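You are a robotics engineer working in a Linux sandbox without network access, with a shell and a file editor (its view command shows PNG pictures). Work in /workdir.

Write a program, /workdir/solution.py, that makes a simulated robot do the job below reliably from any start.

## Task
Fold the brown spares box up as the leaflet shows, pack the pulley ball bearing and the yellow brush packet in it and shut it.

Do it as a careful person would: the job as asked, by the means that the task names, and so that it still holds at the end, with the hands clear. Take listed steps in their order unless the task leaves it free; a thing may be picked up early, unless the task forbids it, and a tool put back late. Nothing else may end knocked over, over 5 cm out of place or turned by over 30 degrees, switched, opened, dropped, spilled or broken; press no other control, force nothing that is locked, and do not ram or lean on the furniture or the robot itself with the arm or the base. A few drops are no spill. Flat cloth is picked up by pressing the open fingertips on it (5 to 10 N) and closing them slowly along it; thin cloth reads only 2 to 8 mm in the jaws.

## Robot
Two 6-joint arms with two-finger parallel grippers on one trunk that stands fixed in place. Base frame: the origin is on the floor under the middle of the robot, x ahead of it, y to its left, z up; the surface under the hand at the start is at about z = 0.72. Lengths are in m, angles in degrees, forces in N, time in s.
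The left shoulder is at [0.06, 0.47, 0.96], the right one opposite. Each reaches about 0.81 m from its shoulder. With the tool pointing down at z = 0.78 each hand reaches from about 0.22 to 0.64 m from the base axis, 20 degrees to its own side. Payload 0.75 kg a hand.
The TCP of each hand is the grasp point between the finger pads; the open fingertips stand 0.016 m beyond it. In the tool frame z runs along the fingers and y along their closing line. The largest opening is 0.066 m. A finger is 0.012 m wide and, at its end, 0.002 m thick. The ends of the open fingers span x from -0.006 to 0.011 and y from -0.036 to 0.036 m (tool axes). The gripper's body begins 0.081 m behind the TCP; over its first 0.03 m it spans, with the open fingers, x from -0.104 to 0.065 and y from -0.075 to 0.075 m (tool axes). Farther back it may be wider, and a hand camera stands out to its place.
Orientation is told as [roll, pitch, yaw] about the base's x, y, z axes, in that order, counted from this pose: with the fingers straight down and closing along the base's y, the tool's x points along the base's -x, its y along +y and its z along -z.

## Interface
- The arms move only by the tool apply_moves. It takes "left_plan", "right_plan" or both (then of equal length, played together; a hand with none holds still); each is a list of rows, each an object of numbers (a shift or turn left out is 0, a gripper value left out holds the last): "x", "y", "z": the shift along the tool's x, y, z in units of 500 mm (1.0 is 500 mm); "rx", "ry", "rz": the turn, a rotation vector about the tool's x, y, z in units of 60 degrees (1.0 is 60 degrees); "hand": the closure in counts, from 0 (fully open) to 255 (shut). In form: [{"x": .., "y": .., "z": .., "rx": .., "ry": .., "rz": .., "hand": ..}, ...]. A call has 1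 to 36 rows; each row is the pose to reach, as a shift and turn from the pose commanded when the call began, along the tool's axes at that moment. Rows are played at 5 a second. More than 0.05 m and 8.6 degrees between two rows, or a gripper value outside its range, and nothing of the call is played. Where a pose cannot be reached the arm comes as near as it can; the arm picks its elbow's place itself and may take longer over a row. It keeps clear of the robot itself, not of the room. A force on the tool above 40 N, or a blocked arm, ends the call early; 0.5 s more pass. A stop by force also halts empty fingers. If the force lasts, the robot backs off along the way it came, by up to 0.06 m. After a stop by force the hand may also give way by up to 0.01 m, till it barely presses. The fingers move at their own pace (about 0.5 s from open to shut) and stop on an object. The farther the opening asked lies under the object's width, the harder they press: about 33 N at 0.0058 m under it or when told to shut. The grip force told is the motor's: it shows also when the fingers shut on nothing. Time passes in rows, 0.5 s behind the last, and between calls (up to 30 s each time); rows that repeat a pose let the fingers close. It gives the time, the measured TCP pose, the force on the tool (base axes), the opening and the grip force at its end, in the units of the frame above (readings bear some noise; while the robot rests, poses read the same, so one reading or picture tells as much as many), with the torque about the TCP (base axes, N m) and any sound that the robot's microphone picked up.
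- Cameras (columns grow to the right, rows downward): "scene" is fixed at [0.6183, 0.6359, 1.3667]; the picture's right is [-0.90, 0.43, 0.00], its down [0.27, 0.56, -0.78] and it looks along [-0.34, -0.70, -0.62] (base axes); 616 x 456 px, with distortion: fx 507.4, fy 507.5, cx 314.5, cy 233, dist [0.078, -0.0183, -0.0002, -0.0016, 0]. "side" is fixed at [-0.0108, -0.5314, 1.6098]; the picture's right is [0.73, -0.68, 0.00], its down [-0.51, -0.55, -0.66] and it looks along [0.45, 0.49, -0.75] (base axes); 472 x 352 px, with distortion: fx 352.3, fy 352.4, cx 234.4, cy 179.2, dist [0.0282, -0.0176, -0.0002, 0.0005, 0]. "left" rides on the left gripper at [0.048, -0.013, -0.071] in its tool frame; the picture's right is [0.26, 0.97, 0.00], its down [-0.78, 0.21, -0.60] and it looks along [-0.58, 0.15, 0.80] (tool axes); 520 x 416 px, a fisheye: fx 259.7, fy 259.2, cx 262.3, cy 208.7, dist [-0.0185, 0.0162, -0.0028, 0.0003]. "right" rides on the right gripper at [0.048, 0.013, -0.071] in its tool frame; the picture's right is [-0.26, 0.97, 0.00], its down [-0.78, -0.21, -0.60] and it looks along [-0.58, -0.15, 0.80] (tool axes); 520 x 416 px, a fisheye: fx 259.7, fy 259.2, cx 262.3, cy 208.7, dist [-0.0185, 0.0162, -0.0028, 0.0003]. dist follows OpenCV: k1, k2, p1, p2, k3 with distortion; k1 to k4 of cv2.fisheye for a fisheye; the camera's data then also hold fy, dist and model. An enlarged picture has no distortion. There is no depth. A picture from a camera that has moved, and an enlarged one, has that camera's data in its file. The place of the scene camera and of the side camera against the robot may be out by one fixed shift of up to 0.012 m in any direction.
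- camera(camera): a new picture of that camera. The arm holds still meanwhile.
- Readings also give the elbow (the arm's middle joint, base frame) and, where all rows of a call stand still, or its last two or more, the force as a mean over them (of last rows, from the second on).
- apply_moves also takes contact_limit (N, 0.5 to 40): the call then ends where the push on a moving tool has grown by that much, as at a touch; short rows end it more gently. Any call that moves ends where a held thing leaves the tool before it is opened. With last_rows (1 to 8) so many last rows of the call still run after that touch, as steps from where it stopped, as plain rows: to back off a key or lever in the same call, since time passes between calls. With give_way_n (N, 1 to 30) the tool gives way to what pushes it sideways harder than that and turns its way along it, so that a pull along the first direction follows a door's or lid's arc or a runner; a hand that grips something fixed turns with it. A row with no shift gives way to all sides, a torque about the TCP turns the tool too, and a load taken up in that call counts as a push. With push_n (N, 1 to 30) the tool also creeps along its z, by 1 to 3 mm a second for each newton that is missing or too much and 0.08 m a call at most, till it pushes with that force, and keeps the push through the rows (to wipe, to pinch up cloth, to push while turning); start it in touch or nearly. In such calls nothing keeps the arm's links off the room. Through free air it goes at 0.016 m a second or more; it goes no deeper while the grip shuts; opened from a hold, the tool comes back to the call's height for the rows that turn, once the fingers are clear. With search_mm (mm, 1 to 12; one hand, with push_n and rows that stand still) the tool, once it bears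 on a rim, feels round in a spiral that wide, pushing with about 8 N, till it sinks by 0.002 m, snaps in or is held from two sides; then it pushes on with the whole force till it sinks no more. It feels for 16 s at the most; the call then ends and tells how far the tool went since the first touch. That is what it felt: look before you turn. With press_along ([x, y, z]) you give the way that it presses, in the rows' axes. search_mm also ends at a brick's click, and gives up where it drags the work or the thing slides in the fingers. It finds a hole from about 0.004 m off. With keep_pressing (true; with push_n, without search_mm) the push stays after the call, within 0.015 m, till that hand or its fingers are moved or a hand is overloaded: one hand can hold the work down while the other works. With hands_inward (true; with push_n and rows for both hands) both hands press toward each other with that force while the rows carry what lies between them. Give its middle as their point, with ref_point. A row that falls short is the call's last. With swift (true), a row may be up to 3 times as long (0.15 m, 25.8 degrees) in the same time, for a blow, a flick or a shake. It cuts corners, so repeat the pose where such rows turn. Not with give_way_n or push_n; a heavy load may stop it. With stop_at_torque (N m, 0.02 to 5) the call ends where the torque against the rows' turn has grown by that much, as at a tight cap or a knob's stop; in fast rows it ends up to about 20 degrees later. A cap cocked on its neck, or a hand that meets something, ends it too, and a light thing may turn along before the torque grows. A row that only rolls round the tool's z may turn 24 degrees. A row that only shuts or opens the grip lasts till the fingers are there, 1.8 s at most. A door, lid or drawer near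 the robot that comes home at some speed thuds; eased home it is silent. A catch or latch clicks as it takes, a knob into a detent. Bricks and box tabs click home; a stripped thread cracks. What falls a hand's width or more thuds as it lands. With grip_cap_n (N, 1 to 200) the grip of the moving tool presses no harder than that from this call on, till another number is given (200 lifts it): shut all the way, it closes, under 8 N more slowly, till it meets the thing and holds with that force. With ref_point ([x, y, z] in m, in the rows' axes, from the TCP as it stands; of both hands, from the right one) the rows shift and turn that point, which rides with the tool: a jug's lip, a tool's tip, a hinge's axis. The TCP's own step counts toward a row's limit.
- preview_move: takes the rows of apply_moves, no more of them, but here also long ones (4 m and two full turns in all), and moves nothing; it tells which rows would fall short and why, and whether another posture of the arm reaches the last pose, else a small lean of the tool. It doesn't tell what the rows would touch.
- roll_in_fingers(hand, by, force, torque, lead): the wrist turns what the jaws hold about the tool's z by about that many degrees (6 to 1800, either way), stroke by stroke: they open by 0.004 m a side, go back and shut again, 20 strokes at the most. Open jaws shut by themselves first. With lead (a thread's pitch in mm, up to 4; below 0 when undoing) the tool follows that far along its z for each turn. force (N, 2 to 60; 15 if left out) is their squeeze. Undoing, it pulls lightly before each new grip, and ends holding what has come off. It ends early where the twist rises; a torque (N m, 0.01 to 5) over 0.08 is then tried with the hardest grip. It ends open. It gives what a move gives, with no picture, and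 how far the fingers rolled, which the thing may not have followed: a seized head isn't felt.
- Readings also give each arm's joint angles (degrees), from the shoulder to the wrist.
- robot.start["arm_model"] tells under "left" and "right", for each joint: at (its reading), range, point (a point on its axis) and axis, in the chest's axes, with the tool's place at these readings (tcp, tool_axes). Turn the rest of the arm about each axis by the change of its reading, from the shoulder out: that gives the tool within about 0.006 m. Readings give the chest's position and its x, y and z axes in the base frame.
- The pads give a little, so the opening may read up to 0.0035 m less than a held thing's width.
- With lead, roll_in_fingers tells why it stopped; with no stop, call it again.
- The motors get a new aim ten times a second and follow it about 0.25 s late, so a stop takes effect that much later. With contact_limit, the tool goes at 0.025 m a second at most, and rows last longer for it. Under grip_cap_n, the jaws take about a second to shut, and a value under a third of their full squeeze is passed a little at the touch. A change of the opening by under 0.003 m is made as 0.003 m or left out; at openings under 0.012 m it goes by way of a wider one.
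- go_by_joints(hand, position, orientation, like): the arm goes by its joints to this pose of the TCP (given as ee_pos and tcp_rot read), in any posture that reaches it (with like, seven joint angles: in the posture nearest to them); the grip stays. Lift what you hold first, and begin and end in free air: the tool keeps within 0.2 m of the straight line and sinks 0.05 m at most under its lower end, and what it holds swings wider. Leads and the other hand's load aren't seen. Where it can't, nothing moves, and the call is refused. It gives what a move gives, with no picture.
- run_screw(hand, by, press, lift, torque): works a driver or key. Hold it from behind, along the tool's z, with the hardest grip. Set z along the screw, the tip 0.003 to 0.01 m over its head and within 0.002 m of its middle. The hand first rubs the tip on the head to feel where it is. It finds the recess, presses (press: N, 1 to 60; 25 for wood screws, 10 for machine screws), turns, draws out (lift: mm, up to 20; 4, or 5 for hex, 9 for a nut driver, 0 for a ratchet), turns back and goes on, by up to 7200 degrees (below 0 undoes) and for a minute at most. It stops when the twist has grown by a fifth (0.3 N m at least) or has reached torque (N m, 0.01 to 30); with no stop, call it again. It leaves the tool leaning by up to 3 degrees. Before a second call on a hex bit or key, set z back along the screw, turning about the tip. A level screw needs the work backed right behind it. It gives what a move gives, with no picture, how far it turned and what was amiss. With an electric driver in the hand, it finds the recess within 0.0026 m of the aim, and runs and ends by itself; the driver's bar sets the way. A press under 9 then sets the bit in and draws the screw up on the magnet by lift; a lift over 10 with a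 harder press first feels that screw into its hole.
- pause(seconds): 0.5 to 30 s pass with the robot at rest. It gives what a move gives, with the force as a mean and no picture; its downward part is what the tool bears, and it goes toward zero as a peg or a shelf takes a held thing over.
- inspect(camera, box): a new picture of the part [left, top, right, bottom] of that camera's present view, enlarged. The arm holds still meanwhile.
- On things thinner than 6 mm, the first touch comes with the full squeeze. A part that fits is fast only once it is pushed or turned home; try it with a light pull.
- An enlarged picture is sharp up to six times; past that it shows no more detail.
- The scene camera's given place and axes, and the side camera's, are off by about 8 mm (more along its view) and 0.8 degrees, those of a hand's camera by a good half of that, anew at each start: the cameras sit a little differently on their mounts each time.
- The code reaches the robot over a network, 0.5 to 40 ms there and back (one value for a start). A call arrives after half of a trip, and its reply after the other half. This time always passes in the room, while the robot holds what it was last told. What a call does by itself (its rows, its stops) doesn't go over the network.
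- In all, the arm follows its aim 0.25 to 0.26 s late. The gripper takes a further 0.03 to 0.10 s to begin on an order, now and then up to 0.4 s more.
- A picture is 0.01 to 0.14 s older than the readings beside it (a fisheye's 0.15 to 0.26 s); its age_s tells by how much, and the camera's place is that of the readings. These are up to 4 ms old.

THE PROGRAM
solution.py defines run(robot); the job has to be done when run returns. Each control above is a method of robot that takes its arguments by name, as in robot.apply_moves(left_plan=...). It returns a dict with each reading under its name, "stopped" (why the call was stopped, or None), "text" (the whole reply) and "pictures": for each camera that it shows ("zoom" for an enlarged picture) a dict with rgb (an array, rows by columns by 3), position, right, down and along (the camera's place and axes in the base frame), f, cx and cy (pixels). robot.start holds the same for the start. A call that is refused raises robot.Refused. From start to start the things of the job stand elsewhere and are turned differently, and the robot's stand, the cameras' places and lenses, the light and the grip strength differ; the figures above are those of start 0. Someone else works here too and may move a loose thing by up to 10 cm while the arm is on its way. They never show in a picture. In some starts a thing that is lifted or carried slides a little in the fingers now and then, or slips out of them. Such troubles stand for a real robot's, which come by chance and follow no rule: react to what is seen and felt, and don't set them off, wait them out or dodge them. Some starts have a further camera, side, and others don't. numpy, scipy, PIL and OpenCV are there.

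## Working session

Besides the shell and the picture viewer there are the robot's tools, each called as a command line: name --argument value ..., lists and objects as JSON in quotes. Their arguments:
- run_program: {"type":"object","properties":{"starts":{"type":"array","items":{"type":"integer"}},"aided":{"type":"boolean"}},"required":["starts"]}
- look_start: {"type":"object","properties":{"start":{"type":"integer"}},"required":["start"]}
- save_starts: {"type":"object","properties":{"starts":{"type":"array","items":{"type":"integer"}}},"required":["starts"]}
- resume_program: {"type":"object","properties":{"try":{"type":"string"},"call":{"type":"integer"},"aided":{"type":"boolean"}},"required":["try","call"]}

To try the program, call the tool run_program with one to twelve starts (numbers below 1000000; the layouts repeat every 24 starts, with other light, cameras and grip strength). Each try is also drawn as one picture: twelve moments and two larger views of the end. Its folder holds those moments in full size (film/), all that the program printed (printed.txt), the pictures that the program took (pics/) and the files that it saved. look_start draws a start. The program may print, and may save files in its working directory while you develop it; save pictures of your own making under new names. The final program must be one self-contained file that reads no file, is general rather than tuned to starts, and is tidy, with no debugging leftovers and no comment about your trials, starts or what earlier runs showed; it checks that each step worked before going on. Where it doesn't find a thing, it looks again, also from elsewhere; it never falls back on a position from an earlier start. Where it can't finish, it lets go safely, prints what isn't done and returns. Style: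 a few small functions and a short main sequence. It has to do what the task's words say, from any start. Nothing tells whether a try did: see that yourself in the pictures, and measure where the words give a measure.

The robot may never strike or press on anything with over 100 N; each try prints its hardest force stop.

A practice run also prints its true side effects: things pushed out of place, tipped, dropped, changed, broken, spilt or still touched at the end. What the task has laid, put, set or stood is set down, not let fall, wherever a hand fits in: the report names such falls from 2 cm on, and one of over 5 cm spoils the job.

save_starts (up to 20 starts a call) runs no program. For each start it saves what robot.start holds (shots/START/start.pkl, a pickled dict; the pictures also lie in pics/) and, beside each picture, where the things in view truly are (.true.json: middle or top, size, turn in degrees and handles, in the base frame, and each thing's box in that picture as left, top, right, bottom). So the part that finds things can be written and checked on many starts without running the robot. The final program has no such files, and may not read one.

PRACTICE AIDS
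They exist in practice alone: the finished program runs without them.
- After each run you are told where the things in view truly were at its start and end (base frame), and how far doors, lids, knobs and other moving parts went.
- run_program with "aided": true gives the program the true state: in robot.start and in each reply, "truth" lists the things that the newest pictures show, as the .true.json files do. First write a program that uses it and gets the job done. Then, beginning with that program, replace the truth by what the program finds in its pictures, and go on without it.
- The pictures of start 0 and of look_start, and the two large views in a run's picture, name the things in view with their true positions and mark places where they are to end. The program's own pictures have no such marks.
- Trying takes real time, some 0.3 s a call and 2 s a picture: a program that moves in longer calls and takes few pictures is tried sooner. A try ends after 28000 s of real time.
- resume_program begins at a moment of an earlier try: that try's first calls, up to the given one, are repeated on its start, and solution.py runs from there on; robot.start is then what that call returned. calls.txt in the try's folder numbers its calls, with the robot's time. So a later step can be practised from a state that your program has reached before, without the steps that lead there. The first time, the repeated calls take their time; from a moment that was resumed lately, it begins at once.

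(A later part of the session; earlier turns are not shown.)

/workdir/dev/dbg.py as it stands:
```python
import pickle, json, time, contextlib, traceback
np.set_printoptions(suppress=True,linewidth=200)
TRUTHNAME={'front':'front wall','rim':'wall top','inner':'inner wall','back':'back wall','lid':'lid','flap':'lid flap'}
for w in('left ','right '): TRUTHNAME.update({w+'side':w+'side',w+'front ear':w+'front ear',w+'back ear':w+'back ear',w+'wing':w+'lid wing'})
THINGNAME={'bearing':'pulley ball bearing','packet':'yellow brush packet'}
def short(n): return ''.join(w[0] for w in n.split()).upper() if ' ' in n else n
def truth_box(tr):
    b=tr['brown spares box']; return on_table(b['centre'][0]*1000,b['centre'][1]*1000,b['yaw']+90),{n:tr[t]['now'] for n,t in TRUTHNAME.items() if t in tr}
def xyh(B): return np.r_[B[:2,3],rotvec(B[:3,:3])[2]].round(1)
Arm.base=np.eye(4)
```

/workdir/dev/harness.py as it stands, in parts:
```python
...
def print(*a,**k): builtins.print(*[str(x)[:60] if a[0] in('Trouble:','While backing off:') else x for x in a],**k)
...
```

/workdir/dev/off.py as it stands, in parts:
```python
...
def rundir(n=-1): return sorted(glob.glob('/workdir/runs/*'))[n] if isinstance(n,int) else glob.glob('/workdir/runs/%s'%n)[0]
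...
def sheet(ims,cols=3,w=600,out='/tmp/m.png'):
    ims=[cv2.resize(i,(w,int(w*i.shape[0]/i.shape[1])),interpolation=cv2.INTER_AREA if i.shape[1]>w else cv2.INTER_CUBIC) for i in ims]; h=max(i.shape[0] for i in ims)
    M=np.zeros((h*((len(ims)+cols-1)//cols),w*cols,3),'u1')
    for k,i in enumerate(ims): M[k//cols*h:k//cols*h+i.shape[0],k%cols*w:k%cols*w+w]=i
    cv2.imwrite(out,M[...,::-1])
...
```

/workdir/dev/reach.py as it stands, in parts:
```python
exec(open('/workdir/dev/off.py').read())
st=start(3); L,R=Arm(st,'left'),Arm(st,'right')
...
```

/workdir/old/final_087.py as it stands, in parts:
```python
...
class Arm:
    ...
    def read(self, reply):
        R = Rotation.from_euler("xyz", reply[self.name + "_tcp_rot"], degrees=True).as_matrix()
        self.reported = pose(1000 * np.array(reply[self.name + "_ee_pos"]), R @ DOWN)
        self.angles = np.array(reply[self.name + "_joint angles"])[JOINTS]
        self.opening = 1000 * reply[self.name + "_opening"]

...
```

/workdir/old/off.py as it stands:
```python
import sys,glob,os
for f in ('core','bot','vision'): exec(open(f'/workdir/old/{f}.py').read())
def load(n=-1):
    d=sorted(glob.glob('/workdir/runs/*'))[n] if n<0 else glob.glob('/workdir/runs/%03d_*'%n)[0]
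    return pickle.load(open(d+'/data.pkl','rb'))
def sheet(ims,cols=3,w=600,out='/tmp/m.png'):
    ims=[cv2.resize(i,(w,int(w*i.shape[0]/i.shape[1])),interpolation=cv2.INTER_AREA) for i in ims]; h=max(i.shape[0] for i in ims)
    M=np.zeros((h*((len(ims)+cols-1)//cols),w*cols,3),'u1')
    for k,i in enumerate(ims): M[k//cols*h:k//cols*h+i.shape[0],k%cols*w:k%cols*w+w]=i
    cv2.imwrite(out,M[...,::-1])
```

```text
truly, at the end (base frame, m): brown spares box middle [0.311, -0.003, 0.721], turned -11.0 degrees; pulley ball bearing middle [0.287, 0.02, 0.734], turned -9.0 degrees; brown spares box inside top [0.311, -0.002, 0.723], turned -11.0 degrees; yellow brush packet middle [0.343, -0.01, 0.734], turned 42.0 degrees; leaflet middle [0.641, -0.42, 0.853], turned -94.0 degrees; brown spares box wall top middle [0.299, -0.061, 0.761], turned to 82.1 degrees (shut 90.0, open 0.0); brown spares box right front ear middle [0.356, -0.072, 0.741], turned to 89.5 degrees (shut 90.0, open 0.0); brown spares box front wall middle [0.299, -0.064, 0.741], turned to 89.3 degrees (shut 90.0, open 0.0); brown spares box inner wall middle [0.3, -0.057, 0.742], turned to 96.7 degrees (shut 90.0, open 0.0); brown spares box lid flap middle [0.301, -0.053, 0.746], turned to 86.3 degrees (shut 90.0, open 0.0); brown spares box back wall middle [0.324, 0.058, 0.741], turned to 86.7 degrees (shut 90.0, open 0.0); brown spares box left back ear middle [0.264, 0.066, 0.741], turned to 89.2 degrees (shut 90.0, open 0.0); brown spares box right back ear middle [0.381, 0.042, 0.741], turned to 89.2 degrees (shut 90.0, open 0.0); brown spares box left front ear middle [0.243, -0.049, 0.741], turned to 89.5 degrees (shut 90.0, open 0.0); brown spares box right side middle [0.391, -0.02, 0.741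], turned to 89.9 degrees (shut 90.0, open 0.0); brown spares box lid middle [0.312, 0.004, 0.761], turned to 92.9 degrees (shut 90.0, open 0.0)
truly, parts that move: brown spares box left side turns from 90 (shut) to 0 (open) degrees: 0 at the start, -0.1 to 145.9 on the way, 89.1 at the end; brown spares box left back ear turns from 90 (shut) to 0 (open) degrees: 0 at the start, -27.5 to 150.2 on the way, 89.2 at the end; brown spares box left front ear turns from 90 (shut) to 0 (open) degrees: -0 at the start, -27.6 to 150 on the way, 89.5 at the end; brown spares box right back ear turns from 90 (shut) to 0 (open) degrees: 0 at the start, -34.7 to 151 on the way, 89.2 at the end; brown spares box left lid wing turns from 90 (shut) to 0 (open) degrees: 0 at the start, 0 to 163 on the way, 96.4 at the end; brown spares box back wall turns from 90 (shut) to 0 (open) degrees: -0 at the start, -0.2 to 90.8 on the way, 86.7 at the end; brown spares box right lid wing turns from 90 (shut) to 0 (open) degrees: 0 at the start, 0 to 166.2 on the way, 98.4 at the end; brown spares box right side turns from 90 (shut) to 0 (open) degrees: 0 at the start, -0.1 to 148 on the way, 89.9 at the end
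The box is folded, packed and shut.

start 153: the program ran to its end; ended at 1219 s after 608 calls; force stops 0; side effects: none; picture: runs/087_start153/film.png
truly, at the start (base frame, m): brown spares box middle [0.33, 0.073, 0.721], turned -111.0 degrees; pulley ball bearing middle [0.401, 0.252, 0.731], turned -11.0 degrees; brown spares box inside top [0.332, 0.072, 0.723], turned -111.0 degrees; yellow brush packet middle [0.457, -0.264, 0.731], turned 28.0 degrees; brown spares box left side middle [0.366, 0.168, 0.721], turned to 0.0 degrees (shut 90.0, open 0.0); brown spares box left back ear middle [0.441, 0.139, 0.721], turned to 0.0 degrees (shut 90.0, open 0.0); brown spares box left front ear middle [0.289, 0.196, 0.721], turned to -0.0 degrees (shut 90.0, open 0.0); brown spares box back wall middle [0.406, 0.044, 0.721], turned to -0.0 degrees (shut 90.0, open 0.0); brown spares box front wall middle [0.254, 0.102, 0.721], turned to -0.0 degrees (shut 90.0, open 0.0); brown spares box left lid wing middle [0.512, 0.102, 0.721], turned to 0.0 degrees (shut 90.0, open 0.0); brown spares box wall top middle [0.233, 0.11, 0.721], turned to -0.0 degrees (shut 90.0, open 0.0); brown spares box inner wall middle [0.212, 0.118, 0.721], turned to 0.0 degrees (shut 90.0, open 0.0); brown spares box lid middle [0.478, 0.017, 0.721], turned to -0.0 degrees (shut 90.0, open 0.0); brown spares box right back ear middle [0.37, -0.05, 0.721], turned to 0.0 degrees (shut 90.0, open 0.0); brown spares box right side middle [0.295, -0.022, 0.721], turned to 0.0 degrees (shut 90.0, open 0.0); brown spares box right lid wing middle [0.448, -0.069, 0.721], turned to 0.0 degrees (shut 90.0, open 0.0)
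truly, at the end (base frame, m): brown spares box middle [0.308, -0.013, 0.721], turned -14.0 degrees; brown spares box inside top [0.309, -0.011, 0.723], turned -14.0 degrees; yellow brush packet middle [0.342, -0.023, 0.734], turned 113.0 degrees; brown spares box right front ear middle [0.35, -0.083, 0.741], turned to 89.5 degrees (shut 90.0, open 0.0); brown spares box wall top middle [0.294, -0.07, 0.761], turned to 86.0 degrees (shut 90.0, open 0.0); brown spares box front wall middle [0.293, -0.073, 0.741], turned to 89.2 degrees (shut 90.0, open 0.0); brown spares box inner wall middle [0.295, -0.066, 0.742], turned to 93.0 degrees (shut 90.0, open 0.0); brown spares box lid flap middle [0.296, -0.062, 0.744], turned to 85.6 degrees (shut 90.0, open 0.0); brown spares box back wall middle [0.323, 0.048, 0.741], turned to 86.8 degrees (shut 90.0, open 0.0); brown spares box left back ear middle [0.264, 0.058, 0.741], turned to 89.3 degrees (shut 90.0, open 0.0); brown spares box right back ear middle [0.38, 0.03, 0.741], turned to 89.2 degrees (shut 90.0, open 0.0); leaflet middle [0.688, -0.219, 0.853], turned -91.0 degrees; brown spares box left front ear middle [0.238, -0.056, 0.741], turned to 89.5 degrees (shut 90.0, open 0.0); brown spares box right side middle [0.387, -0.032, 0.741], turned to 89.5 degrees (shut 90.0, open 0.0); brown spares box right lid wing middle [0.383, -0.026, 0.746], turned to 95.7 degrees (shut 90.0, open 0.0); brown spares box lid middle [0.31, -0.006, 0.76], turned to 93.7 degrees (shut 90.0, open 0.0)
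truly, parts that move: brown spares box left side turns from 90 (shut) to 0 (open) degrees: 0 at the start, -0.1 to 146.4 on the way, 89.1 at the end; brown spares box left back ear turns from 90 (shut) to 0 (open) degrees: 0 at the start, -27.9 to 150.5 on the way, 89.3 at the end; brown spares box left front ear turns from 90 (shut) to 0 (open) degrees: -0 at the start, -27.9 to 150.6 on the way, 89.5 at the end; brown spares box back wall turns from 90 (shut) to 0 (open) degrees: -0 at the start, -0.2 to 90.8 on the way, 86.8 at the end; brown spares box front wall turns from 90 (shut) to 0 (open) degrees: -0 at the start, -0.2 to 91.1 on the way, 89.2 at the end; brown spares box left lid wing turns from 90 (shut) to 0 (open) degrees: 0 at the start, 0 to 160.2 on the way, 94.1 at the end; brown spares box wall top turns from 90 (shut) to 0 (open) degrees: -0 at the start, -0 to 108 on the way, 86 at the end; brown spares box inner wall turns from 90 (shut) to 0 (open) degrees: 0 at the start, -1.3 to 108.4 on the way, 93 at the end
The box is folded, packed and shut.
```

```bash
cd /workdir; python - <<'E'
exec(open('/workdir/dev/off.py').read())
def pics(run): return sorted([f for f in glob.glob(rundir(run)+'/pics/*.png') if not os.path.basename(f).startswith('000')],key=lambda f:int(os.path.basename(f).split('_')[0]))
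def lab(f):
    im=cv2.imread(f)[...,::-1].copy(); cv2.putText(im,os.path.basename(f),(5,22),0,.7,(255,255,0),2); return im
p=pics('087_start147'); print([os.path.basename(f) for f in p[14:24]])
sheet([lab(f) for f in p[15:21]],3,430,'/tmp/a.png')
F=sorted(glob.glob(rundir('087_start153')+'/film/*')); print(F)
p=pics('087_start153')
sheet([lab(f) for f in p[-12:]],4,330,'/tmp/b.png')
E
```

```text
['062_left.png', '074_left.png', '078_right.png', '090_right.png', '100_left.png', '102_right.png', '121_left.png', '123_right.png', '138_left.png', '140_right.png']
['/workdir/runs/087_start153/film/00_0s.png', '/workdir/runs/087_start153/film/01_39s.png', '/workdir/runs/087_start153/film/02_80s.png', '/workdir/runs/087_start153/film/03_133s.png', '/workdir/runs/087_start153/film/04_196s.png', '/workdir/runs/087_start153/film/05_275s.png', '/workdir/runs/087_start153/film/06_432s.png', '/workdir/runs/087_start153/film/07_599s.png', '/workdir/runs/087_start153/film/08_783s.png', '/workdir/runs/087_start153/film/09_920s.png', '/workdir/runs/087_start153/film/10_1078s.png', '/workdir/runs/087_start153/film/11_1219s.png']
```

View /tmp/a.png

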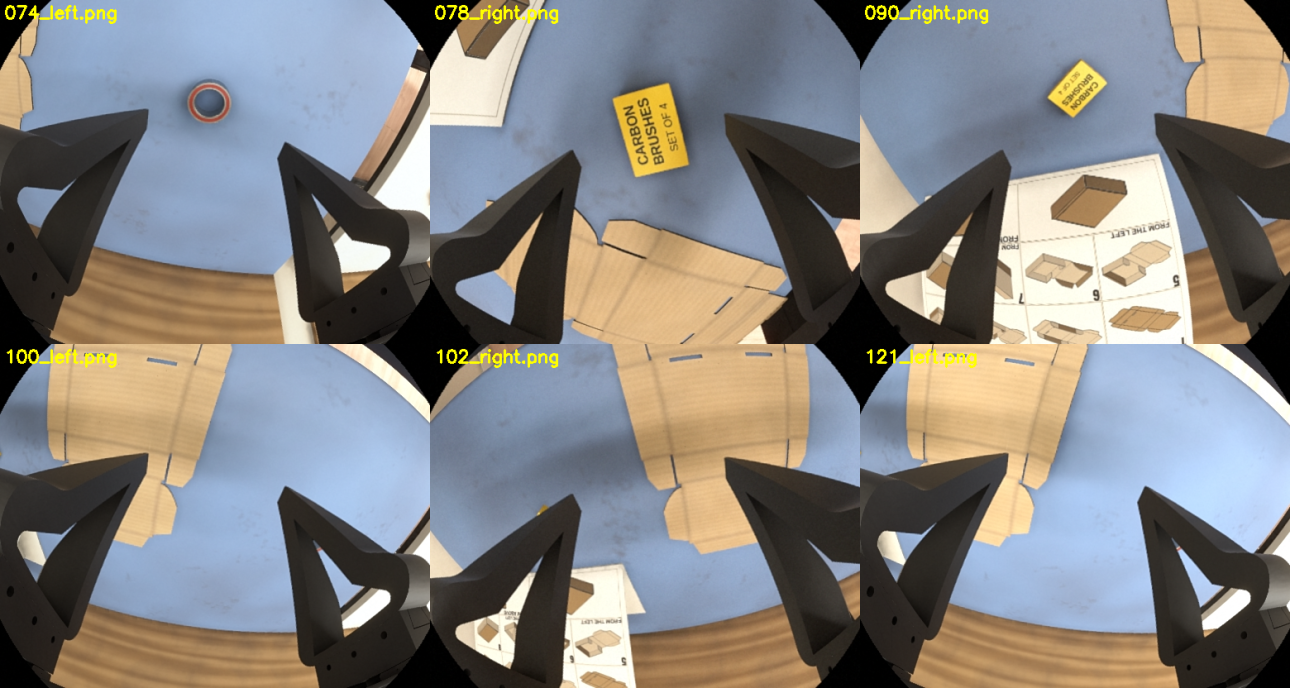

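View /tmp/b.png

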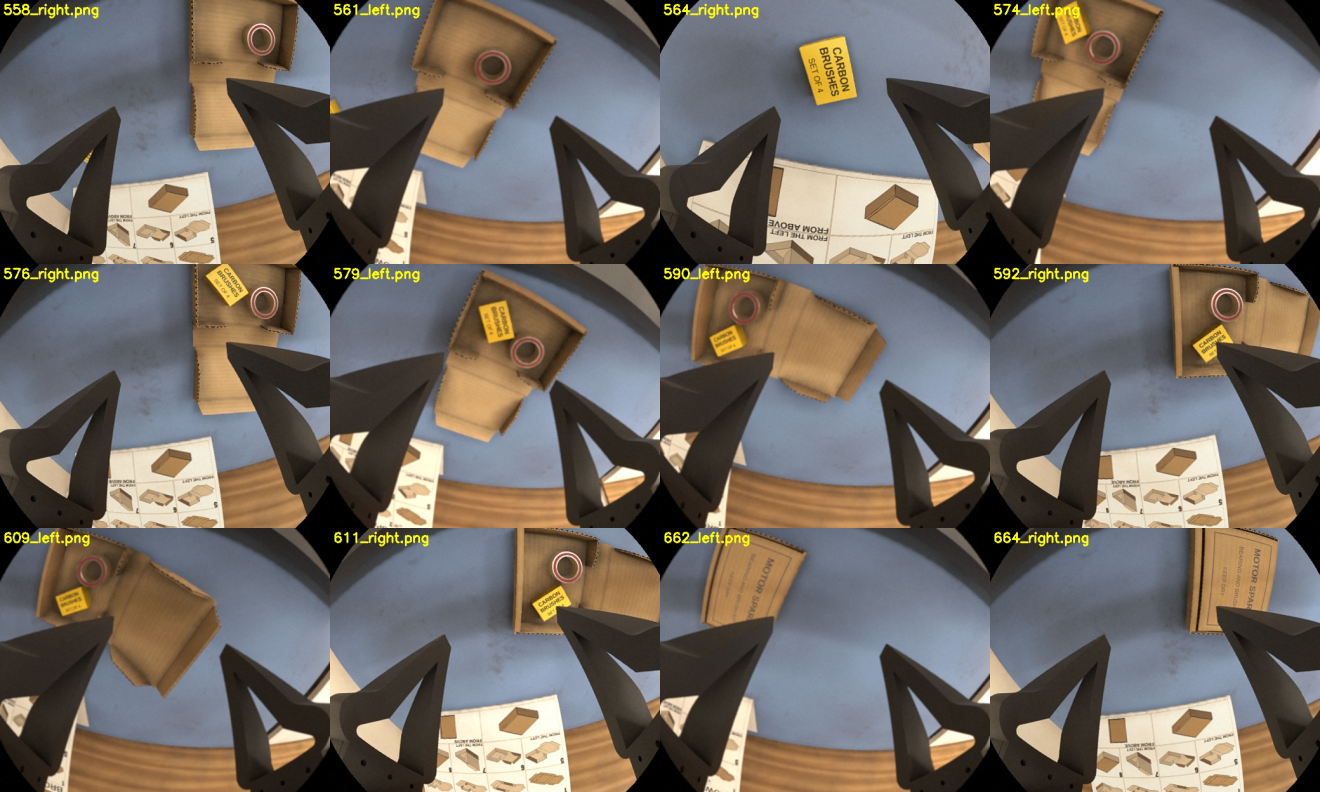

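```bash
cd /workdir; cmp solution.py old/final_087.py && echo same; grep -n go_by_joints runs/087_start147/calls.txt | head
```

```text
same
1:1 1.7 s go_by_joints
2:2 2.9 s go_by_joints
303:303 647.6 s go_by_joints
304:304 648.5 s go_by_joints
478:478 981.2 s go_by_joints
479:479 982.1 s go_by_joints
```

run_program --starts '[154,155,156,157,158,159,160,161,162,163,164,165]'

```text
start 154: the program ran to its end; ended at 1216 s after 605 calls; force stops 0; side effects: none; picture: runs/088_start154/film.png
truly, at the start (base frame, m): brown spares box middle [0.331, -0.001, 0.721], turned -60.0 degrees; pulley ball bearing middle [0.319, 0.263, 0.731], turned -98.0 degrees; brown spares box inside top [0.333, -0.001, 0.723], turned -60.0 degrees; yellow brush packet middle [0.407, -0.241, 0.731], turned 50.0 degrees; brown spares box left lid wing middle [0.424, 0.157, 0.721], turned to 0.0 degrees (shut 90.0, open 0.0); brown spares box left back ear middle [0.351, 0.126, 0.721], turned to 0.0 degrees (shut 90.0, open 0.0); brown spares box lid middle [0.468, 0.077, 0.721], turned to -0.0 degrees (shut 90.0, open 0.0); brown spares box back wall middle [0.402, 0.039, 0.721], turned to -0.0 degrees (shut 90.0, open 0.0); brown spares box left side middle [0.281, 0.086, 0.721], turned to 0.0 degrees (shut 90.0, open 0.0); brown spares box lid flap middle [0.53, 0.113, 0.721], turned to 0.0 degrees (shut 90.0, open 0.0); brown spares box right lid wing middle [0.515, -0.001, 0.721], turned to 0.0 degrees (shut 90.0, open 0.0); brown spares box left front ear middle [0.21, 0.045, 0.721], turned to -0.0 degrees (shut 90.0, open 0.0); brown spares box right back ear middle [0.451, -0.049, 0.721], turned to 0.0 degrees (shut 90.0, open 0.0); brown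 spares box front wall middle [0.261, -0.042, 0.721], turned to -0.0 degrees (shut 90.0, open 0.0); brown spares box right front ear middle [0.31, -0.13, 0.721], turned to -0.0 degrees (shut 90.0, open 0.0); brown spares box right side middle [0.382, -0.089, 0.721], turned to 0.0 degrees (shut 90.0, open 0.0)
truly, at the end (base frame, m): brown spares box middle [0.306, -0.008, 0.721], turned -15.0 degrees; pulley ball bearing middle [0.276, 0.023, 0.734], turned -10.0 degrees; brown spares box inside top [0.306, -0.006, 0.723], turned -15.0 degrees; yellow brush packet middle [0.331, -0.018, 0.734], turned 133.0 degrees; brown spares box right front ear middle [0.346, -0.079, 0.741], turned to 89.5 degrees (shut 90.0, open 0.0); brown spares box wall top middle [0.29, -0.065, 0.761], turned to 82.3 degrees (shut 90.0, open 0.0); brown spares box front wall middle [0.29, -0.068, 0.741], turned to 89.3 degrees (shut 90.0, open 0.0); leaflet middle [0.675, -0.416, 0.853], turned -85.0 degrees; brown spares box inner wall middle [0.291, -0.061, 0.742], turned to 96.6 degrees (shut 90.0, open 0.0); brown spares box lid flap middle [0.293, -0.056, 0.742], turned to 84.6 degrees (shut 90.0, open 0.0); brown spares box left back ear middle [0.263, 0.064, 0.741], turned to 89.5 degrees (shut 90.0, open 0.0); brown spares box back wall middle [0.322, 0.053, 0.741], turned to 86.9 degrees (shut 90.0, open 0.0); brown spares box right side middle [0.384, -0.029, 0.741], turned to 90.2 degrees (shut 90.0, open 0.0); brown spares box right back ear middle [0.378, 0.033, 0.741], turned to 89.3 degrees (shut 90.0, open 0.0); brown spares box right lid wing middle [0.381, -0.023, 0.744], turned to 91.4 degrees (shut 90.0, open 0.0); brown spares box left front ear middle [0.235, -0.05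, 0.741], turned to 89.5 degrees (shut 90.0, open 0.0)
truly, parts that move: brown spares box left lid wing turns from 90 (shut) to 0 (open) degrees: 0 at the start, 0 to 163 on the way, 95.9 at the end; brown spares box left back ear turns from 90 (shut) to 0 (open) degrees: 0 at the start, -27.9 to 150.2 on the way, 89.5 at the end; brown spares box lid turns from 90 (shut) to 0 (open) degrees: -0 at the start, -0.2 to 94.8 on the way, 94.8 at the end; brown spares box back wall turns from 90 (shut) to 0 (open) degrees: -0 at the start, -0.2 to 90.8 on the way, 86.9 at the end; brown spares box left side turns from 90 (shut) to 0 (open) degrees: 0 at the start, -0.1 to 146.1 on the way, 89.4 at the end; brown spares box lid flap turns from 90 (shut) to 0 (open) degrees: 0 at the start, 0 to 114.1 on the way, 84.6 at the end; brown spares box right lid wing turns from 90 (shut) to 0 (open) degrees: 0 at the start, 0 to 155.1 on the way, 91.4 at the end; brown spares box left front ear turns from 90 (shut) to 0 (open) degrees: -0 at the start, -27.9 to 149.8 on the way, 89.5 at the end
The box is folded, packed and shut.

start 155: the program ran to its end; ended at 1250 s after 620 calls; force stops 0; side effects: none; picture: runs/088_start155/film.png
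truly, at the start (base frame, m): brown spares box middle [0.367, -0.107, 0.721], turned -69.0 degrees; pulley ball bearing middle [0.392, 0.202, 0.731], turned -75.0 degrees; brown spares box inside top [0.368, -0.107, 0.723], turned -69.0 degrees; yellow brush packet middle [0.401, -0.275, 0.731], turned 11.0 degrees; leaflet middle [0.64, -0.423, 0.853], turned -93.0 degrees; brown spares box right side middle [0.403, -0.202, 0.721], turned to 0.0 degrees (shut 90.0, open 0.0); brown spares box right front ear middle [0.325, -0.231, 0.721], turned to -0.0 degrees (shut 90.0, open 0.0); brown spares box left side middle [0.331, -0.013, 0.721], turned to 0.0 degrees (shut 90.0, open 0.0); brown spares box left back ear middle [0.406, 0.016, 0.721], turned to 0.0 degrees (shut 90.0, open 0.0); brown spares box right back ear middle [0.478, -0.173, 0.721], turned to 0.0 degrees (shut 90.0, open 0.0); brown spares box left front ear middle [0.254, -0.042, 0.721], turned to -0.0 degrees (shut 90.0, open 0.0); brown spares box left lid wing middle [0.484, 0.035, 0.721], turned to 0.0 degrees (shut 90.0, open 0.0); brown spares box right lid wing middle [0.549, -0.136, 0.721], turned to 0.0 degrees (shut 90.0, open 0.0); brown spares box back wall middle [0.443, -0.078, 0.721], turned to -0.0 degrees (shut 90.0, open 0.0); brown spares box lid middle [0.514, -0.051, 0.721], turned to -0.0 degrees (shut 90.0, open 0.0); brown spares box front wall middle [0.291, -0.136, 0.721], turned to -0.0 degrees (shut 90.0, open 0.0)
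truly, at the end (base frame, m): brown spares box middle [0.3, -0.006, 0.721], turned -14.0 degrees; pulley ball bearing middle [0.276, 0.02, 0.734], turned 17.0 degrees; brown spares box inside top [0.301, -0.004, 0.723], turned -14.0 degrees; yellow brush packet middle [0.327, -0.015, 0.734], turned -146.0 degrees; leaflet middle [0.64, -0.423, 0.853], turned -93.0 degrees; brown spares box right front ear middle [0.342, -0.076, 0.741], turned to 89.5 degrees (shut 90.0, open 0.0); brown spares box wall top middle [0.286, -0.063, 0.761], turned to 83.9 degrees (shut 90.0, open 0.0); brown spares box front wall middle [0.286, -0.066, 0.741], turned to 89.2 degrees (shut 90.0, open 0.0); brown spares box inner wall middle [0.287, -0.059, 0.742], turned to 95.0 degrees (shut 90.0, open 0.0); brown spares box lid flap middle [0.288, -0.054, 0.745], turned to 85.9 degrees (shut 90.0, open 0.0); brown spares box back wall middle [0.315, 0.055, 0.741], turned to 86.8 degrees (shut 90.0, open 0.0); brown spares box left back ear middle [0.256, 0.065, 0.741], turned to 89.3 degrees (shut 90.0, open 0.0); brown spares box right back ear middle [0.372, 0.037, 0.741], turned to 89.2 degrees (shut 90.0, open 0.0); brown spares box left front ear middle [0.23, -0.049, 0.741], turned to 89.5 degrees (shut 90.0, open 0.0); brown spares box right side middle [0.38, -0.025, 0.741], turned to 89.5 degrees (shut 90.0, open 0.0); brown spares box right lid wing middle [0.375, -0.019, 0.746], turned to 92.9 degrees (shut 90.0, open 0.0)
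truly, parts that move: brown spares box right side turns from 90 (shut) to 0 (open) degrees: 0 at the start, -0.1 to 146.7 on the way, 89.5 at the end; brown spares box right front ear turns from 90 (shut) to 0 (open) degrees: -0 at the start, -28.9 to 150.6 on the way, 89.5 at the end; brown spares box left side turns from 90 (shut) to 0 (open) degrees: 0 at the start, -0.1 to 147.5 on the way, 89 at the end; brown spares box left back ear turns from 90 (shut) to 0 (open) degrees: 0 at the start, -32.6 to 150.6 on the way, 89.3 at the end; brown spares box right back ear turns from 90 (shut) to 0 (open) degrees: 0 at the start, -28.9 to 149.8 on the way, 89.2 at the end; brown spares box left front ear turns from 90 (shut) to 0 (open) degrees: -0 at the start, -32.7 to 150.1 on the way, 89.5 at the end; brown spares box left lid wing turns from 90 (shut) to 0 (open) degrees: 0 at the start, 0 to 162.2 on the way, 95.3 at the end; brown spares box right lid wing turns from 90 (shut) to 0 (open) degrees: 0 at the start, 0 to 157.9 on the way, 92.9 at the end
The box is folded, packed and shut.

start 156: the program ran to its end; ended at 1235 s after 606 calls; force stops 0; side effects: none; picture: runs/088_start156/film.png
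truly, at the start (base frame, m): brown spares box middle [0.279, 0.065, 0.721], turned -114.0 degrees; pulley ball bearing middle [0.357, 0.328, 0.731], turned -165.0 degrees; brown spares box inside top [0.281, 0.065, 0.723], turned -114.0 degrees; yellow brush packet middle [0.418, -0.16, 0.731], turned -3.0 degrees; brown spares box right back ear middle [0.311, -0.06, 0.721], turned to 0.0 degrees (shut 90.0, open 0.0); brown spares box right lid wing middle [0.387, -0.084, 0.721], turned to 0.0 degrees (shut 90.0, open 0.0); brown spares box right side middle [0.238, -0.027, 0.721], turned to 0.0 degrees (shut 90.0, open 0.0); brown spares box back wall middle [0.353, 0.032, 0.721], turned to -0.0 degrees (shut 90.0, open 0.0); brown spares box lid middle [0.423, 0.001, 0.721], turned to -0.0 degrees (shut 90.0, open 0.0); brown spares box lid flap middle [0.488, -0.029, 0.721], turned to 0.0 degrees (shut 90.0, open 0.0); brown spares box right front ear middle [0.163, 0.007, 0.721], turned to -0.0 degrees (shut 90.0, open 0.0); brown spares box left lid wing middle [0.462, 0.083, 0.721], turned to 0.0 degrees (shut 90.0, open 0.0); brown spares box left back ear middle [0.394, 0.124, 0.721], turned to 0.0 degrees (shut 90.0, open 0.0); brown spares box front wall middle [0.205, 0.099, 0.721], turned to -0.0 degrees (shut 90.0, open 0.0); brown spares box left side middle [0.321, 0.158, 0.721], turned to 0.0 degrees (shut 90.0, open 0.0); brown spares box wall top middle [0.184, 0.108, 0.721], turned to -0.0 degrees (shut 90.0, open 0.0)
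truly, at the end (base frame, m): brown spares box middle [0.306, -0.008, 0.721], turned -13.0 degrees; pulley ball bearing middle [0.282, 0.02, 0.734], turned -76.0 degrees; brown spares box inside top [0.306, -0.007, 0.723], turned -13.0 degrees; brown spares box wall top middle [0.293, -0.066, 0.761], turned to 84.3 degrees (shut 90.0, open 0.0); brown spares box front wall middle [0.292, -0.069, 0.741], turned to 89.2 degrees (shut 90.0, open 0.0); brown spares box inner wall middle [0.293, -0.062, 0.742], turned to 94.6 degrees (shut 90.0, open 0.0); brown spares box back wall middle [0.32, 0.053, 0.741], turned to 86.9 degrees (shut 90.0, open 0.0); brown spares box lid flap middle [0.294, -0.057, 0.743], turned to 85.2 degrees (shut 90.0, open 0.0); brown spares box left back ear middle [0.261, 0.062, 0.741], turned to 89.5 degrees (shut 90.0, open 0.0); brown spares box right back ear middle [0.376, 0.036, 0.74], turned to 89.3 degrees (shut 90.0, open 0.0); brown spares box left front ear middle [0.237, -0.053, 0.741], turned to 89.5 degrees (shut 90.0, open 0.0); brown spares box right side middle [0.385, -0.026, 0.741], turned to 90.9 degrees (shut 90.0, open 0.0); brown spares box right lid wing middle [0.381, -0.021, 0.745], turned to 92.4 degrees (shut 90.0, open 0.0); brown spares box lid middle [0.307, -0.002, 0.759], turned to 94.2 degrees (shut 90.0, open 0.0); leaflet middle [0.697, -0.201, 0.853], turned -90.0 degrees; brown spares box left lid wing middle [0.233, 0.013, 0.745], turned to 96.9 degrees (shut 90.0, open 0.0)
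truly, parts that move: brown spares box right back ear turns from 90 (shut) to 0 (open) degrees: 0 at the start, -38.1 to 151.6 on the way, 89.3 at the end; brown spares box right lid wing turns from 90 (shut) to 0 (open) degrees: 0 at the start, 0 to 156.8 on the way, 92.4 at the end; brown spares box right side turns from 90 (shut) to 0 (open) degrees: 0 at the start, -0.1 to 148.8 on the way, 90.9 at the end; brown spares box back wall turns from 90 (shut) to 0 (open) degrees: -0 at the start, -0.3 to 90.8 on the way, 86.9 at the end; brown spares box lid turns from 90 (shut) to 0 (open) degrees: -0 at the start, -0.2 to 94.2 on the way, 94.2 at the end; brown spares box lid flap turns from 90 (shut) to 0 (open) degrees: 0 at the start, 0 to 121.6 on the way, 85.2 at the end; brown spares box right front ear turns from 90 (shut) to 0 (open) degrees: -0 at the start, -38.1 to 149.9 on the way, 89.5 at the end; brown spares box left lid wing turns from 90 (shut) to 0 (open) degrees: 0 at the start, 0 to 164.8 on the way, 96.9 at the end
The box is folded, packed and shut.

start 157: the program ran to its end; ended at 1252 s after 624 calls; force stops 0; side effects: none; picture: runs/088_start157/film.png
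truly, at the start (base frame, m): brown spares box middle [0.357, 0.023, 0.721], turned -123.0 degrees; pulley ball bearing middle [0.479, 0.203, 0.731], turned 75.0 degrees; brown spares box inside top [0.358, 0.023, 0.723], turned -123.0 degrees; yellow brush packet middle [0.299, -0.19, 0.731], turned -38.0 degrees; brown spares box left front ear middle [0.343, 0.153, 0.721], turned to -0.0 degrees (shut 90.0, open 0.0); brown spares box left side middle [0.412, 0.108, 0.721], turned to 0.0 degrees (shut 90.0, open 0.0); brown spares box front wall middle [0.289, 0.068, 0.721], turned to -0.0 degrees (shut 90.0, open 0.0); brown spares box wall top middle [0.27, 0.08, 0.721], turned to -0.0 degrees (shut 90.0, open 0.0); brown spares box left back ear middle [0.479, 0.064, 0.721], turned to 0.0 degrees (shut 90.0, open 0.0); brown spares box inner wall middle [0.251, 0.093, 0.721], turned to 0.0 degrees (shut 90.0, open 0.0); brown spares box right back ear middle [0.369, -0.105, 0.721], turned to 0.0 degrees (shut 90.0, open 0.0); brown spares box right side middle [0.301, -0.061, 0.721], turned to 0.0 degrees (shut 90.0, open 0.0); brown spares box back wall middle [0.425, -0.021, 0.721], turned to -0.0 degrees (shut 90.0, open 0.0); brown spares box right lid wing middle [0.441, -0.14, 0.721], turned to 0.0 degrees (shut 90.0, open 0.0); brown spares box left lid wing middle [0.54, 0.012, 0.721], turned to 0.0 degrees (shut 90.0, open 0.0); brown spares box right front ear middle [0.233, -0.016, 0.721], turned to -0.0 degrees (shut 90.0, open 0.0)
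truly, at the end (base frame, m): brown spares box middle [0.314, -0.01, 0.721], turned -13.0 degrees; pulley ball bearing middle [0.282, 0.016, 0.734], turned 169.0 degrees; brown spares box inside top [0.314, -0.008, 0.723], turned -13.0 degrees; yellow brush packet middle [0.343, -0.019, 0.734], turned 53.0 degrees; brown spares box wall top middle [0.301, -0.067, 0.761], turned to 78.5 degrees (shut 90.0, open 0.0); brown spares box front wall middle [0.3, -0.07, 0.741], turned to 89.4 degrees (shut 90.0, open 0.0); brown spares box inner wall middle [0.302, -0.063, 0.743], turned to 100.3 degrees (shut 90.0, open 0.0); brown spares box lid flap middle [0.303, -0.059, 0.742], turned to 84.8 degrees (shut 90.0, open 0.0); brown spares box back wall middle [0.327, 0.051, 0.741], turned to 86.9 degrees (shut 90.0, open 0.0); brown spares box left back ear middle [0.269, 0.06, 0.741], turned to 89.2 degrees (shut 90.0, open 0.0); brown spares box left front ear middle [0.245, -0.054, 0.741], turned to 89.5 degrees (shut 90.0, open 0.0); brown spares box right back ear middle [0.384, 0.034, 0.741], turned to 89.3 degrees (shut 90.0, open 0.0); brown spares box right side middle [0.393, -0.028, 0.741], turned to 90.0 degrees (shut 90.0, open 0.0); brown spares box right lid wing middle [0.389, -0.022, 0.745], turned to 92.9 degrees (shut 90.0, open 0.0); brown spares box lid middle [0.315, -0.003, 0.759], turned to 94.6 degrees (shut 90.0, open 0.0); leaflet middle [0.742, -0.373, 0.853], turned -95.0 degrees
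truly, parts that move: brown spares box left front ear turns from 90 (shut) to 0 (open) degrees: -0 at the start, -36.4 to 149.6 on the way, 89.5 at the end; brown spares box left side turns from 90 (shut) to 0 (open) degrees: 0 at the start, 0 to 148.3 on the way, 89.4 at the end; brown spares box front wall turns from 90 (shut) to 0 (open) degrees: -0 at the start, -0.2 to 90.7 on the way, 89.4 at the end; brown spares box wall top turns from 90 (shut) to 0 (open) degrees: -0 at the start, -0 to 97.1 on the way, 78.5 at the end; brown spares box left back ear turns from 90 (shut) to 0 (open) degrees: 0 at the start, -36.4 to 150.1 on the way, 89.2 at the end; brown spares box inner wall turns from 90 (shut) to 0 (open) degrees: 0 at the start, 0 to 111 on the way, 100.3 at the end; brown spares box right back ear turns from 90 (shut) to 0 (open) degrees: 0 at the start, -27.9 to 152 on the way, 89.3 at the end; brown spares box right side turns from 90 (shut) to 0 (open) degrees: 0 at the start, 0 to 146.3 on the way, 90 at the end
The box is folded, packed and shut.

start 158: the program ran to its end; ended at 1147 s after 572 calls; force stops 1, the hardest at 40 N; side effects: none; picture: runs/088_start158/film.png
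truly, at the start (base frame, m): brown spares box middle [0.354, -0.036, 0.721], turned -110.0 degrees; pulley ball bearing middle [0.239, 0.162, 0.731], turned 176.0 degrees; brown spares box inside top [0.356, -0.036, 0.723], turned -110.0 degrees; yellow brush packet middle [0.413, -0.212, 0.731], turned 42.0 degrees; brown spares box left front ear middle [0.31, 0.087, 0.721], turned to -0.0 degrees (shut 90.0, open 0.0); brown spares box left side middle [0.388, 0.06, 0.721], turned to 0.0 degrees (shut 90.0, open 0.0); brown spares box right back ear middle [0.396, -0.158, 0.721], turned to 0.0 degrees (shut 90.0, open 0.0); brown spares box front wall middle [0.278, -0.008, 0.721], turned to -0.0 degrees (shut 90.0, open 0.0); brown spares box wall top middle [0.256, -0.001, 0.721], turned to -0.0 degrees (shut 90.0, open 0.0); brown spares box right side middle [0.32, -0.131, 0.721], turned to 0.0 degrees (shut 90.0, open 0.0); brown spares box inner wall middle [0.235, 0.007, 0.721], turned to 0.0 degrees (shut 90.0, open 0.0); brown spares box left back ear middle [0.464, 0.032, 0.721], turned to 0.0 degrees (shut 90.0, open 0.0); brown spares box right lid wing middle [0.474, -0.175, 0.721], turned to 0.0 degrees (shut 90.0, open 0.0); brown spares box right front ear middle [0.243, -0.103, 0.721], turned to -0.0 degrees (shut 90.0, open 0.0); brown spares box back wall middle [0.431, -0.063, 0.721], turned to -0.0 degrees (shut 90.0, open 0.0); brown spares box lid middle [0.502, -0.088, 0.721], turned to -0.0 degrees (shut 90.0, open 0.0)
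truly, at the end (base frame, m): brown spares box middle [0.309, -0.009, 0.721], turned -14.0 degrees; pulley ball bearing middle [0.289, 0.015, 0.734], turned -95.0 degrees; brown spares box inside top [0.309, -0.007, 0.723], turned -14.0 degrees; yellow brush packet middle [0.34, -0.022, 0.734], turned 81.0 degrees; brown spares box right front ear middle [0.35, -0.08, 0.741], turned to 89.5 degrees (shut 90.0, open 0.0); brown spares box wall top middle [0.295, -0.066, 0.761], turned to 80.5 degrees (shut 90.0, open 0.0); brown spares box front wall middle [0.294, -0.069, 0.741], turned to 89.3 degrees (shut 90.0, open 0.0); brown spares box inner wall middle [0.296, -0.062, 0.742], turned to 98.3 degrees (shut 90.0, open 0.0); brown spares box lid flap middle [0.297, -0.058, 0.745], turned to 85.9 degrees (shut 90.0, open 0.0); brown spares box back wall middle [0.324, 0.052, 0.741], turned to 86.8 degrees (shut 90.0, open 0.0); brown spares box left back ear middle [0.266, 0.062, 0.741], turned to 89.5 degrees (shut 90.0, open 0.0); leaflet middle [0.697, -0.347, 0.853], turned -106.0 degrees; brown spares box left front ear middle [0.239, -0.052, 0.741], turned to 89.5 degrees (shut 90.0, open 0.0); brown spares box right side middle [0.388, -0.029, 0.741], turned to 90.1 degrees (shut 90.0, open 0.0); brown spares box right back ear middle [0.381, 0.033, 0.741], turned to 89.3 degrees (shut 90.0, open 0.0); brown spares box right lid wing middle [0.385, -0.023, 0.746], turned to 91.0 degrees (shut 90.0, open 0.0)
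truly, parts that move: brown spares box left front ear turns from 90 (shut) to 0 (open) degrees: -0 at the start, -33.8 to 149.4 on the way, 89.5 at the end; brown spares box left side turns from 90 (shut) to 0 (open) degrees: 0 at the start, 0 to 147.7 on the way, 89 at the end; brown spares box right back ear turns from 90 (shut) to 0 (open) degrees: 0 at the start, -38.7 to 151 on the way, 89.3 at the end; brown spares box front wall turns from 90 (shut) to 0 (open) degrees: -0 at the start, -0.2 to 90.6 on the way, 89.3 at the end; brown spares box wall top turns from 90 (shut) to 0 (open) degrees: -0 at the start, -0 to 95 on the way, 80.5 at the end; brown spares box right side turns from 90 (shut) to 0 (open) degrees: 0 at the start, -0.1 to 148.9 on the way, 90.1 at the end; brown spares box inner wall turns from 90 (shut) to 0 (open) degrees: 0 at the start, 0 to 117 on the way, 98.3 at the end; brown spares box left back ear turns from 90 (shut) to 0 (open) degrees: 0 at the start, -33.7 to 150.5 on the way, 89.5 at the end
Trouble: stopped in row 9 (right hand): the force on the tool passed its limit at 40 N (the readings are from after the stop); the commanded pose is now the measured one
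The box is folded, packed and shut.

start 159: the program ran to its end; ended at 1267 s after 649 calls; force stops 0; side effects: none; picture: runs/088_start159/film.png
truly, at the start (base frame, m): brown spares box middle [0.316, -0.063, 0.721], turned -110.0 degrees; pulley ball bearing middle [0.312, 0.137, 0.731], turned -77.0 degrees; brown spares box inside top [0.317, -0.063, 0.723], turned -110.0 degrees; yellow brush packet middle [0.367, -0.257, 0.731], turned 74.0 degrees; brown spares box left side middle [0.351, 0.032, 0.721], turned to 0.0 degrees (shut 90.0, open 0.0); brown spares box left front ear middle [0.274, 0.061, 0.721], turned to -0.0 degrees (shut 90.0, open 0.0); brown spares box left back ear middle [0.426, 0.004, 0.721], turned to 0.0 degrees (shut 90.0, open 0.0); brown spares box front wall middle [0.239, -0.034, 0.721], turned to -0.0 degrees (shut 90.0, open 0.0); brown spares box wall top middle [0.218, -0.026, 0.721], turned to -0.0 degrees (shut 90.0, open 0.0); brown spares box inner wall middle [0.197, -0.019, 0.721], turned to 0.0 degrees (shut 90.0, open 0.0); brown spares box back wall middle [0.392, -0.091, 0.721], turned to -0.0 degrees (shut 90.0, open 0.0); brown spares box right lid wing middle [0.434, -0.204, 0.721], turned to 0.0 degrees (shut 90.0, open 0.0); brown spares box left lid wing middle [0.497, -0.033, 0.721], turned to 0.0 degrees (shut 90.0, open 0.0); brown spares box right back ear middle [0.356, -0.185, 0.721], turned to 0.0 degrees (shut 90.0, open 0.0); brown spares box lid middle [0.463, -0.118, 0.721], turned to -0.0 degrees (shut 90.0, open 0.0); brown spares box right side middle [0.28, -0.158, 0.721], turned to 0.0 degrees (shut 90.0, open 0.0)
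truly, at the end (base frame, m): brown spares box middle [0.308, -0.009, 0.721], turned -14.0 degrees; pulley ball bearing middle [0.282, 0.019, 0.734], turned 12.0 degrees; brown spares box inside top [0.308, -0.007, 0.723], turned -14.0 degrees; yellow brush packet middle [0.338, -0.016, 0.734], turned -149.0 degrees; brown spares box right front ear middle [0.35, -0.079, 0.741], turned to 89.5 degrees (shut 90.0, open 0.0); brown spares box wall top middle [0.294, -0.066, 0.761], turned to 85.8 degrees (shut 90.0, open 0.0); brown spares box front wall middle [0.293, -0.069, 0.741], turned to 89.2 degrees (shut 90.0, open 0.0); brown spares box back wall middle [0.323, 0.052, 0.741], turned to 86.8 degrees (shut 90.0, open 0.0); brown spares box inner wall middle [0.295, -0.062, 0.742], turned to 93.1 degrees (shut 90.0, open 0.0); brown spares box left back ear middle [0.264, 0.062, 0.741], turned to 89.2 degrees (shut 90.0, open 0.0); brown spares box lid flap middle [0.296, -0.058, 0.744], turned to 85.4 degrees (shut 90.0, open 0.0); brown spares box right back ear middle [0.379, 0.034, 0.741], turned to 89.3 degrees (shut 90.0, open 0.0); brown spares box left front ear middle [0.238, -0.052, 0.741], turned to 89.5 degrees (shut 90.0, open 0.0); brown spares box right side middle [0.387, -0.028, 0.741], turned to 89.7 degrees (shut 90.0, open 0.0); brown spares box right lid wing middle [0.383, -0.023, 0.745], turned to 92.0 degrees (shut 90.0, open 0.0); leaflet middle [0.714, -0.367, 0.853], turned -91.0 degrees
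truly, parts that move: brown spares box left side turns from 90 (shut) to 0 (open) degrees: 0 at the start, -0.1 to 149.6 on the way, 89.1 at the end; brown spares box left front ear turns from 90 (shut) to 0 (open) degrees: -0 at the start, -41.3 to 150.4 on the way, 89.5 at the end; brown spares box left back ear turns from 90 (shut) to 0 (open) degrees: 0 at the start, -41.2 to 150.4 on the way, 89.2 at the end; brown spares box front wall turns from 90 (shut) to 0 (open) degrees: -0 at the start, -0.3 to 90.9 on the way, 89.2 at the end; brown spares box wall top turns from 90 (shut) to 0 (open) degrees: -0 at the start, -0 to 111.1 on the way, 85.8 at the end; brown spares box inner wall turns from 90 (shut) to 0 (open) degrees: 0 at the start, 0 to 106.1 on the way, 93.1 at the end; brown spares box back wall turns from 90 (shut) to 0 (open) degrees: -0 at the start, -0.2 to 90.8 on the way, 86.8 at the end; brown spares box right lid wing turns from 90 (shut) to 0 (open) degrees: 0 at the start, 0 to 156.9 on the way, 92 at the end
Trouble: the packet is no longer where it was
The box is folded, packed and shut.

start 160: the program ran to its end; ended at 1167 s after 582 calls; force stops 0; side effects: none; picture: runs/088_start160/film.png
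truly, at the start (base frame, m): brown spares box middle [0.357, 0.027, 0.721], turned -75.0 degrees; pulley ball bearing middle [0.447, 0.229, 0.731], turned 38.0 degrees; brown spares box inside top [0.359, 0.028, 0.723], turned -75.0 degrees; yellow brush packet middle [0.342, -0.221, 0.731], turned 172.0 degrees; brown spares box left back ear middle [0.409, 0.146, 0.721], turned to 0.0 degrees (shut 90.0, open 0.0); brown spares box left side middle [0.331, 0.125, 0.721], turned to 0.0 degrees (shut 90.0, open 0.0); brown spares box left lid wing middle [0.488, 0.157, 0.721], turned to 0.0 degrees (shut 90.0, open 0.0); brown spares box back wall middle [0.436, 0.049, 0.721], turned to -0.0 degrees (shut 90.0, open 0.0); brown spares box right side middle [0.383, -0.07, 0.721], turned to 0.0 degrees (shut 90.0, open 0.0); brown spares box right front ear middle [0.304, -0.091, 0.721], turned to -0.0 degrees (shut 90.0, open 0.0); brown spares box left front ear middle [0.251, 0.104, 0.721], turned to -0.0 degrees (shut 90.0, open 0.0); brown spares box lid middle [0.509, 0.068, 0.721], turned to -0.0 degrees (shut 90.0, open 0.0); brown spares box right back ear middle [0.461, -0.049, 0.721], turned to 0.0 degrees (shut 90.0, open 0.0); brown spares box front wall middle [0.279, 0.006, 0.721], turned to -0.0 degrees (shut 90.0, open 0.0); brown spares box wall top middle [0.256, 0.001, 0.721], turned to -0.0 degrees (shut 90.0, open 0.0); brown spares box lid flap middle [0.578, 0.087, 0.721], turned to 0.0 degrees (shut 90.0, open 0.0)
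truly, at the end (base frame, m): brown spares box middle [0.309, -0.006, 0.721], turned -14.0 degrees; pulley ball bearing middle [0.279, 0.017, 0.734], turned 126.0 degrees; brown spares box inside top [0.31, -0.004, 0.723], turned -14.0 degrees; yellow brush packet middle [0.335, -0.014, 0.734], turned -150.0 degrees; brown spares box right front ear middle [0.351, -0.077, 0.741], turned to 89.5 degrees (shut 90.0, open 0.0); brown spares box wall top middle [0.295, -0.063, 0.761], turned to 82.9 degrees (shut 90.0, open 0.0); brown spares box front wall middle [0.294, -0.066, 0.741], turned to 89.2 degrees (shut 90.0, open 0.0); brown spares box lid flap middle [0.297, -0.055, 0.75], turned to 87.7 degrees (shut 90.0, open 0.0); brown spares box inner wall middle [0.296, -0.059, 0.742], turned to 96.0 degrees (shut 90.0, open 0.0); brown spares box back wall middle [0.324, 0.055, 0.741], turned to 86.5 degrees (shut 90.0, open 0.0); brown spares box left back ear middle [0.265, 0.065, 0.741], turned to 89.2 degrees (shut 90.0, open 0.0); brown spares box right back ear middle [0.381, 0.036, 0.741], turned to 89.3 degrees (shut 90.0, open 0.0); brown spares box left front ear middle [0.239, -0.049, 0.741], turned to 89.5 degrees (shut 90.0, open 0.0); brown spares box right lid wing middle [0.384, -0.02, 0.749], turned to 94.0 degrees (shut 90.0, open 0.0); brown spares box right side middle [0.388, -0.026, 0.741], turned to 90.0 degrees (shut 90.0, open 0.0); brown spares box lid middle [0.311, 0.001, 0.763], turned to 90.9 degrees (shut 90.0, open 0.0)
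truly, parts that move: brown spares box left back ear turns from 90 (shut) to 0 (open) degrees: 0 at the start, -24 to 150.9 on the way, 89.2 at the end; brown spares box left side turns from 90 (shut) to 0 (open) degrees: 0 at the start, -0.1 to 144.5 on the way, 88.6 at the end; brown spares box left lid wing turns from 90 (shut) to 0 (open) degrees: 0 at the start, 0 to 162.6 on the way, 96 at the end; brown spares box back wall turns from 90 (shut) to 0 (open) degrees: -0 at the start, -0.2 to 90.7 on the way, 86.5 at the end; brown spares box right side turns from 90 (shut) to 0 (open) degrees: 0 at the start, -0.1 to 148.1 on the way, 90 at the end; brown spares box right front ear turns from 90 (shut) to 0 (open) degrees: -0 at the start, -35.6 to 150.9 on the way, 89.5 at the end; brown spares box left front ear turns from 90 (shut) to 0 (open) degrees: -0 at the start, -24 to 149.6 on the way, 89.5 at the end; brown spares box lid turns from 90 (shut) to 0 (open) degrees: -0 at the start, -0.2 to 90.9 on the way, 90.9 at the end
Trouble: the packet is no longer where it was
The box is folded, packed and shut.

start 161: the program ran to its end; ended at 1262 s after 625 calls; force stops 0; side effects: none; picture: runs/088_start161/film.png
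truly, at the start (base frame, m): brown spares box middle [0.329, -0.014, 0.721], turned -71.0 degrees; pulley ball bearing middle [0.457, 0.315, 0.731], turned 86.0 degrees; brown spares box inside top [0.33, -0.013, 0.723], turned -71.0 degrees; yellow brush packet middle [0.417, -0.285, 0.731], turned 137.0 degrees; brown spares box left back ear middle [0.373, 0.107, 0.721], turned to 0.0 degrees (shut 90.0, open 0.0); brown spares box left lid wing middle [0.451, 0.123, 0.721], turned to 0.0 degrees (shut 90.0, open 0.0); brown spares box left side middle [0.296, 0.082, 0.721], turned to 0.0 degrees (shut 90.0, open 0.0); brown spares box back wall middle [0.406, 0.012, 0.721], turned to -0.0 degrees (shut 90.0, open 0.0); brown spares box lid middle [0.478, 0.036, 0.721], turned to -0.0 degrees (shut 90.0, open 0.0); brown spares box lid flap middle [0.545, 0.059, 0.721], turned to 0.0 degrees (shut 90.0, open 0.0); brown spares box left front ear middle [0.218, 0.055, 0.721], turned to -0.0 degrees (shut 90.0, open 0.0); brown spares box right side middle [0.361, -0.11, 0.721], turned to 0.0 degrees (shut 90.0, open 0.0); brown spares box right front ear middle [0.283, -0.136, 0.721], turned to -0.0 degrees (shut 90.0, open 0.0); brown spares box front wall middle [0.251, -0.04, 0.721], turned to -0.0 degrees (shut 90.0, open 0.0); brown spares box right lid wing middle [0.509, -0.049, 0.721], turned to 0.0 degrees (shut 90.0, open 0.0); brown spares box right back ear middle [0.437, -0.084, 0.721], turned to 0.0 degrees (shut 90.0, open 0.0)
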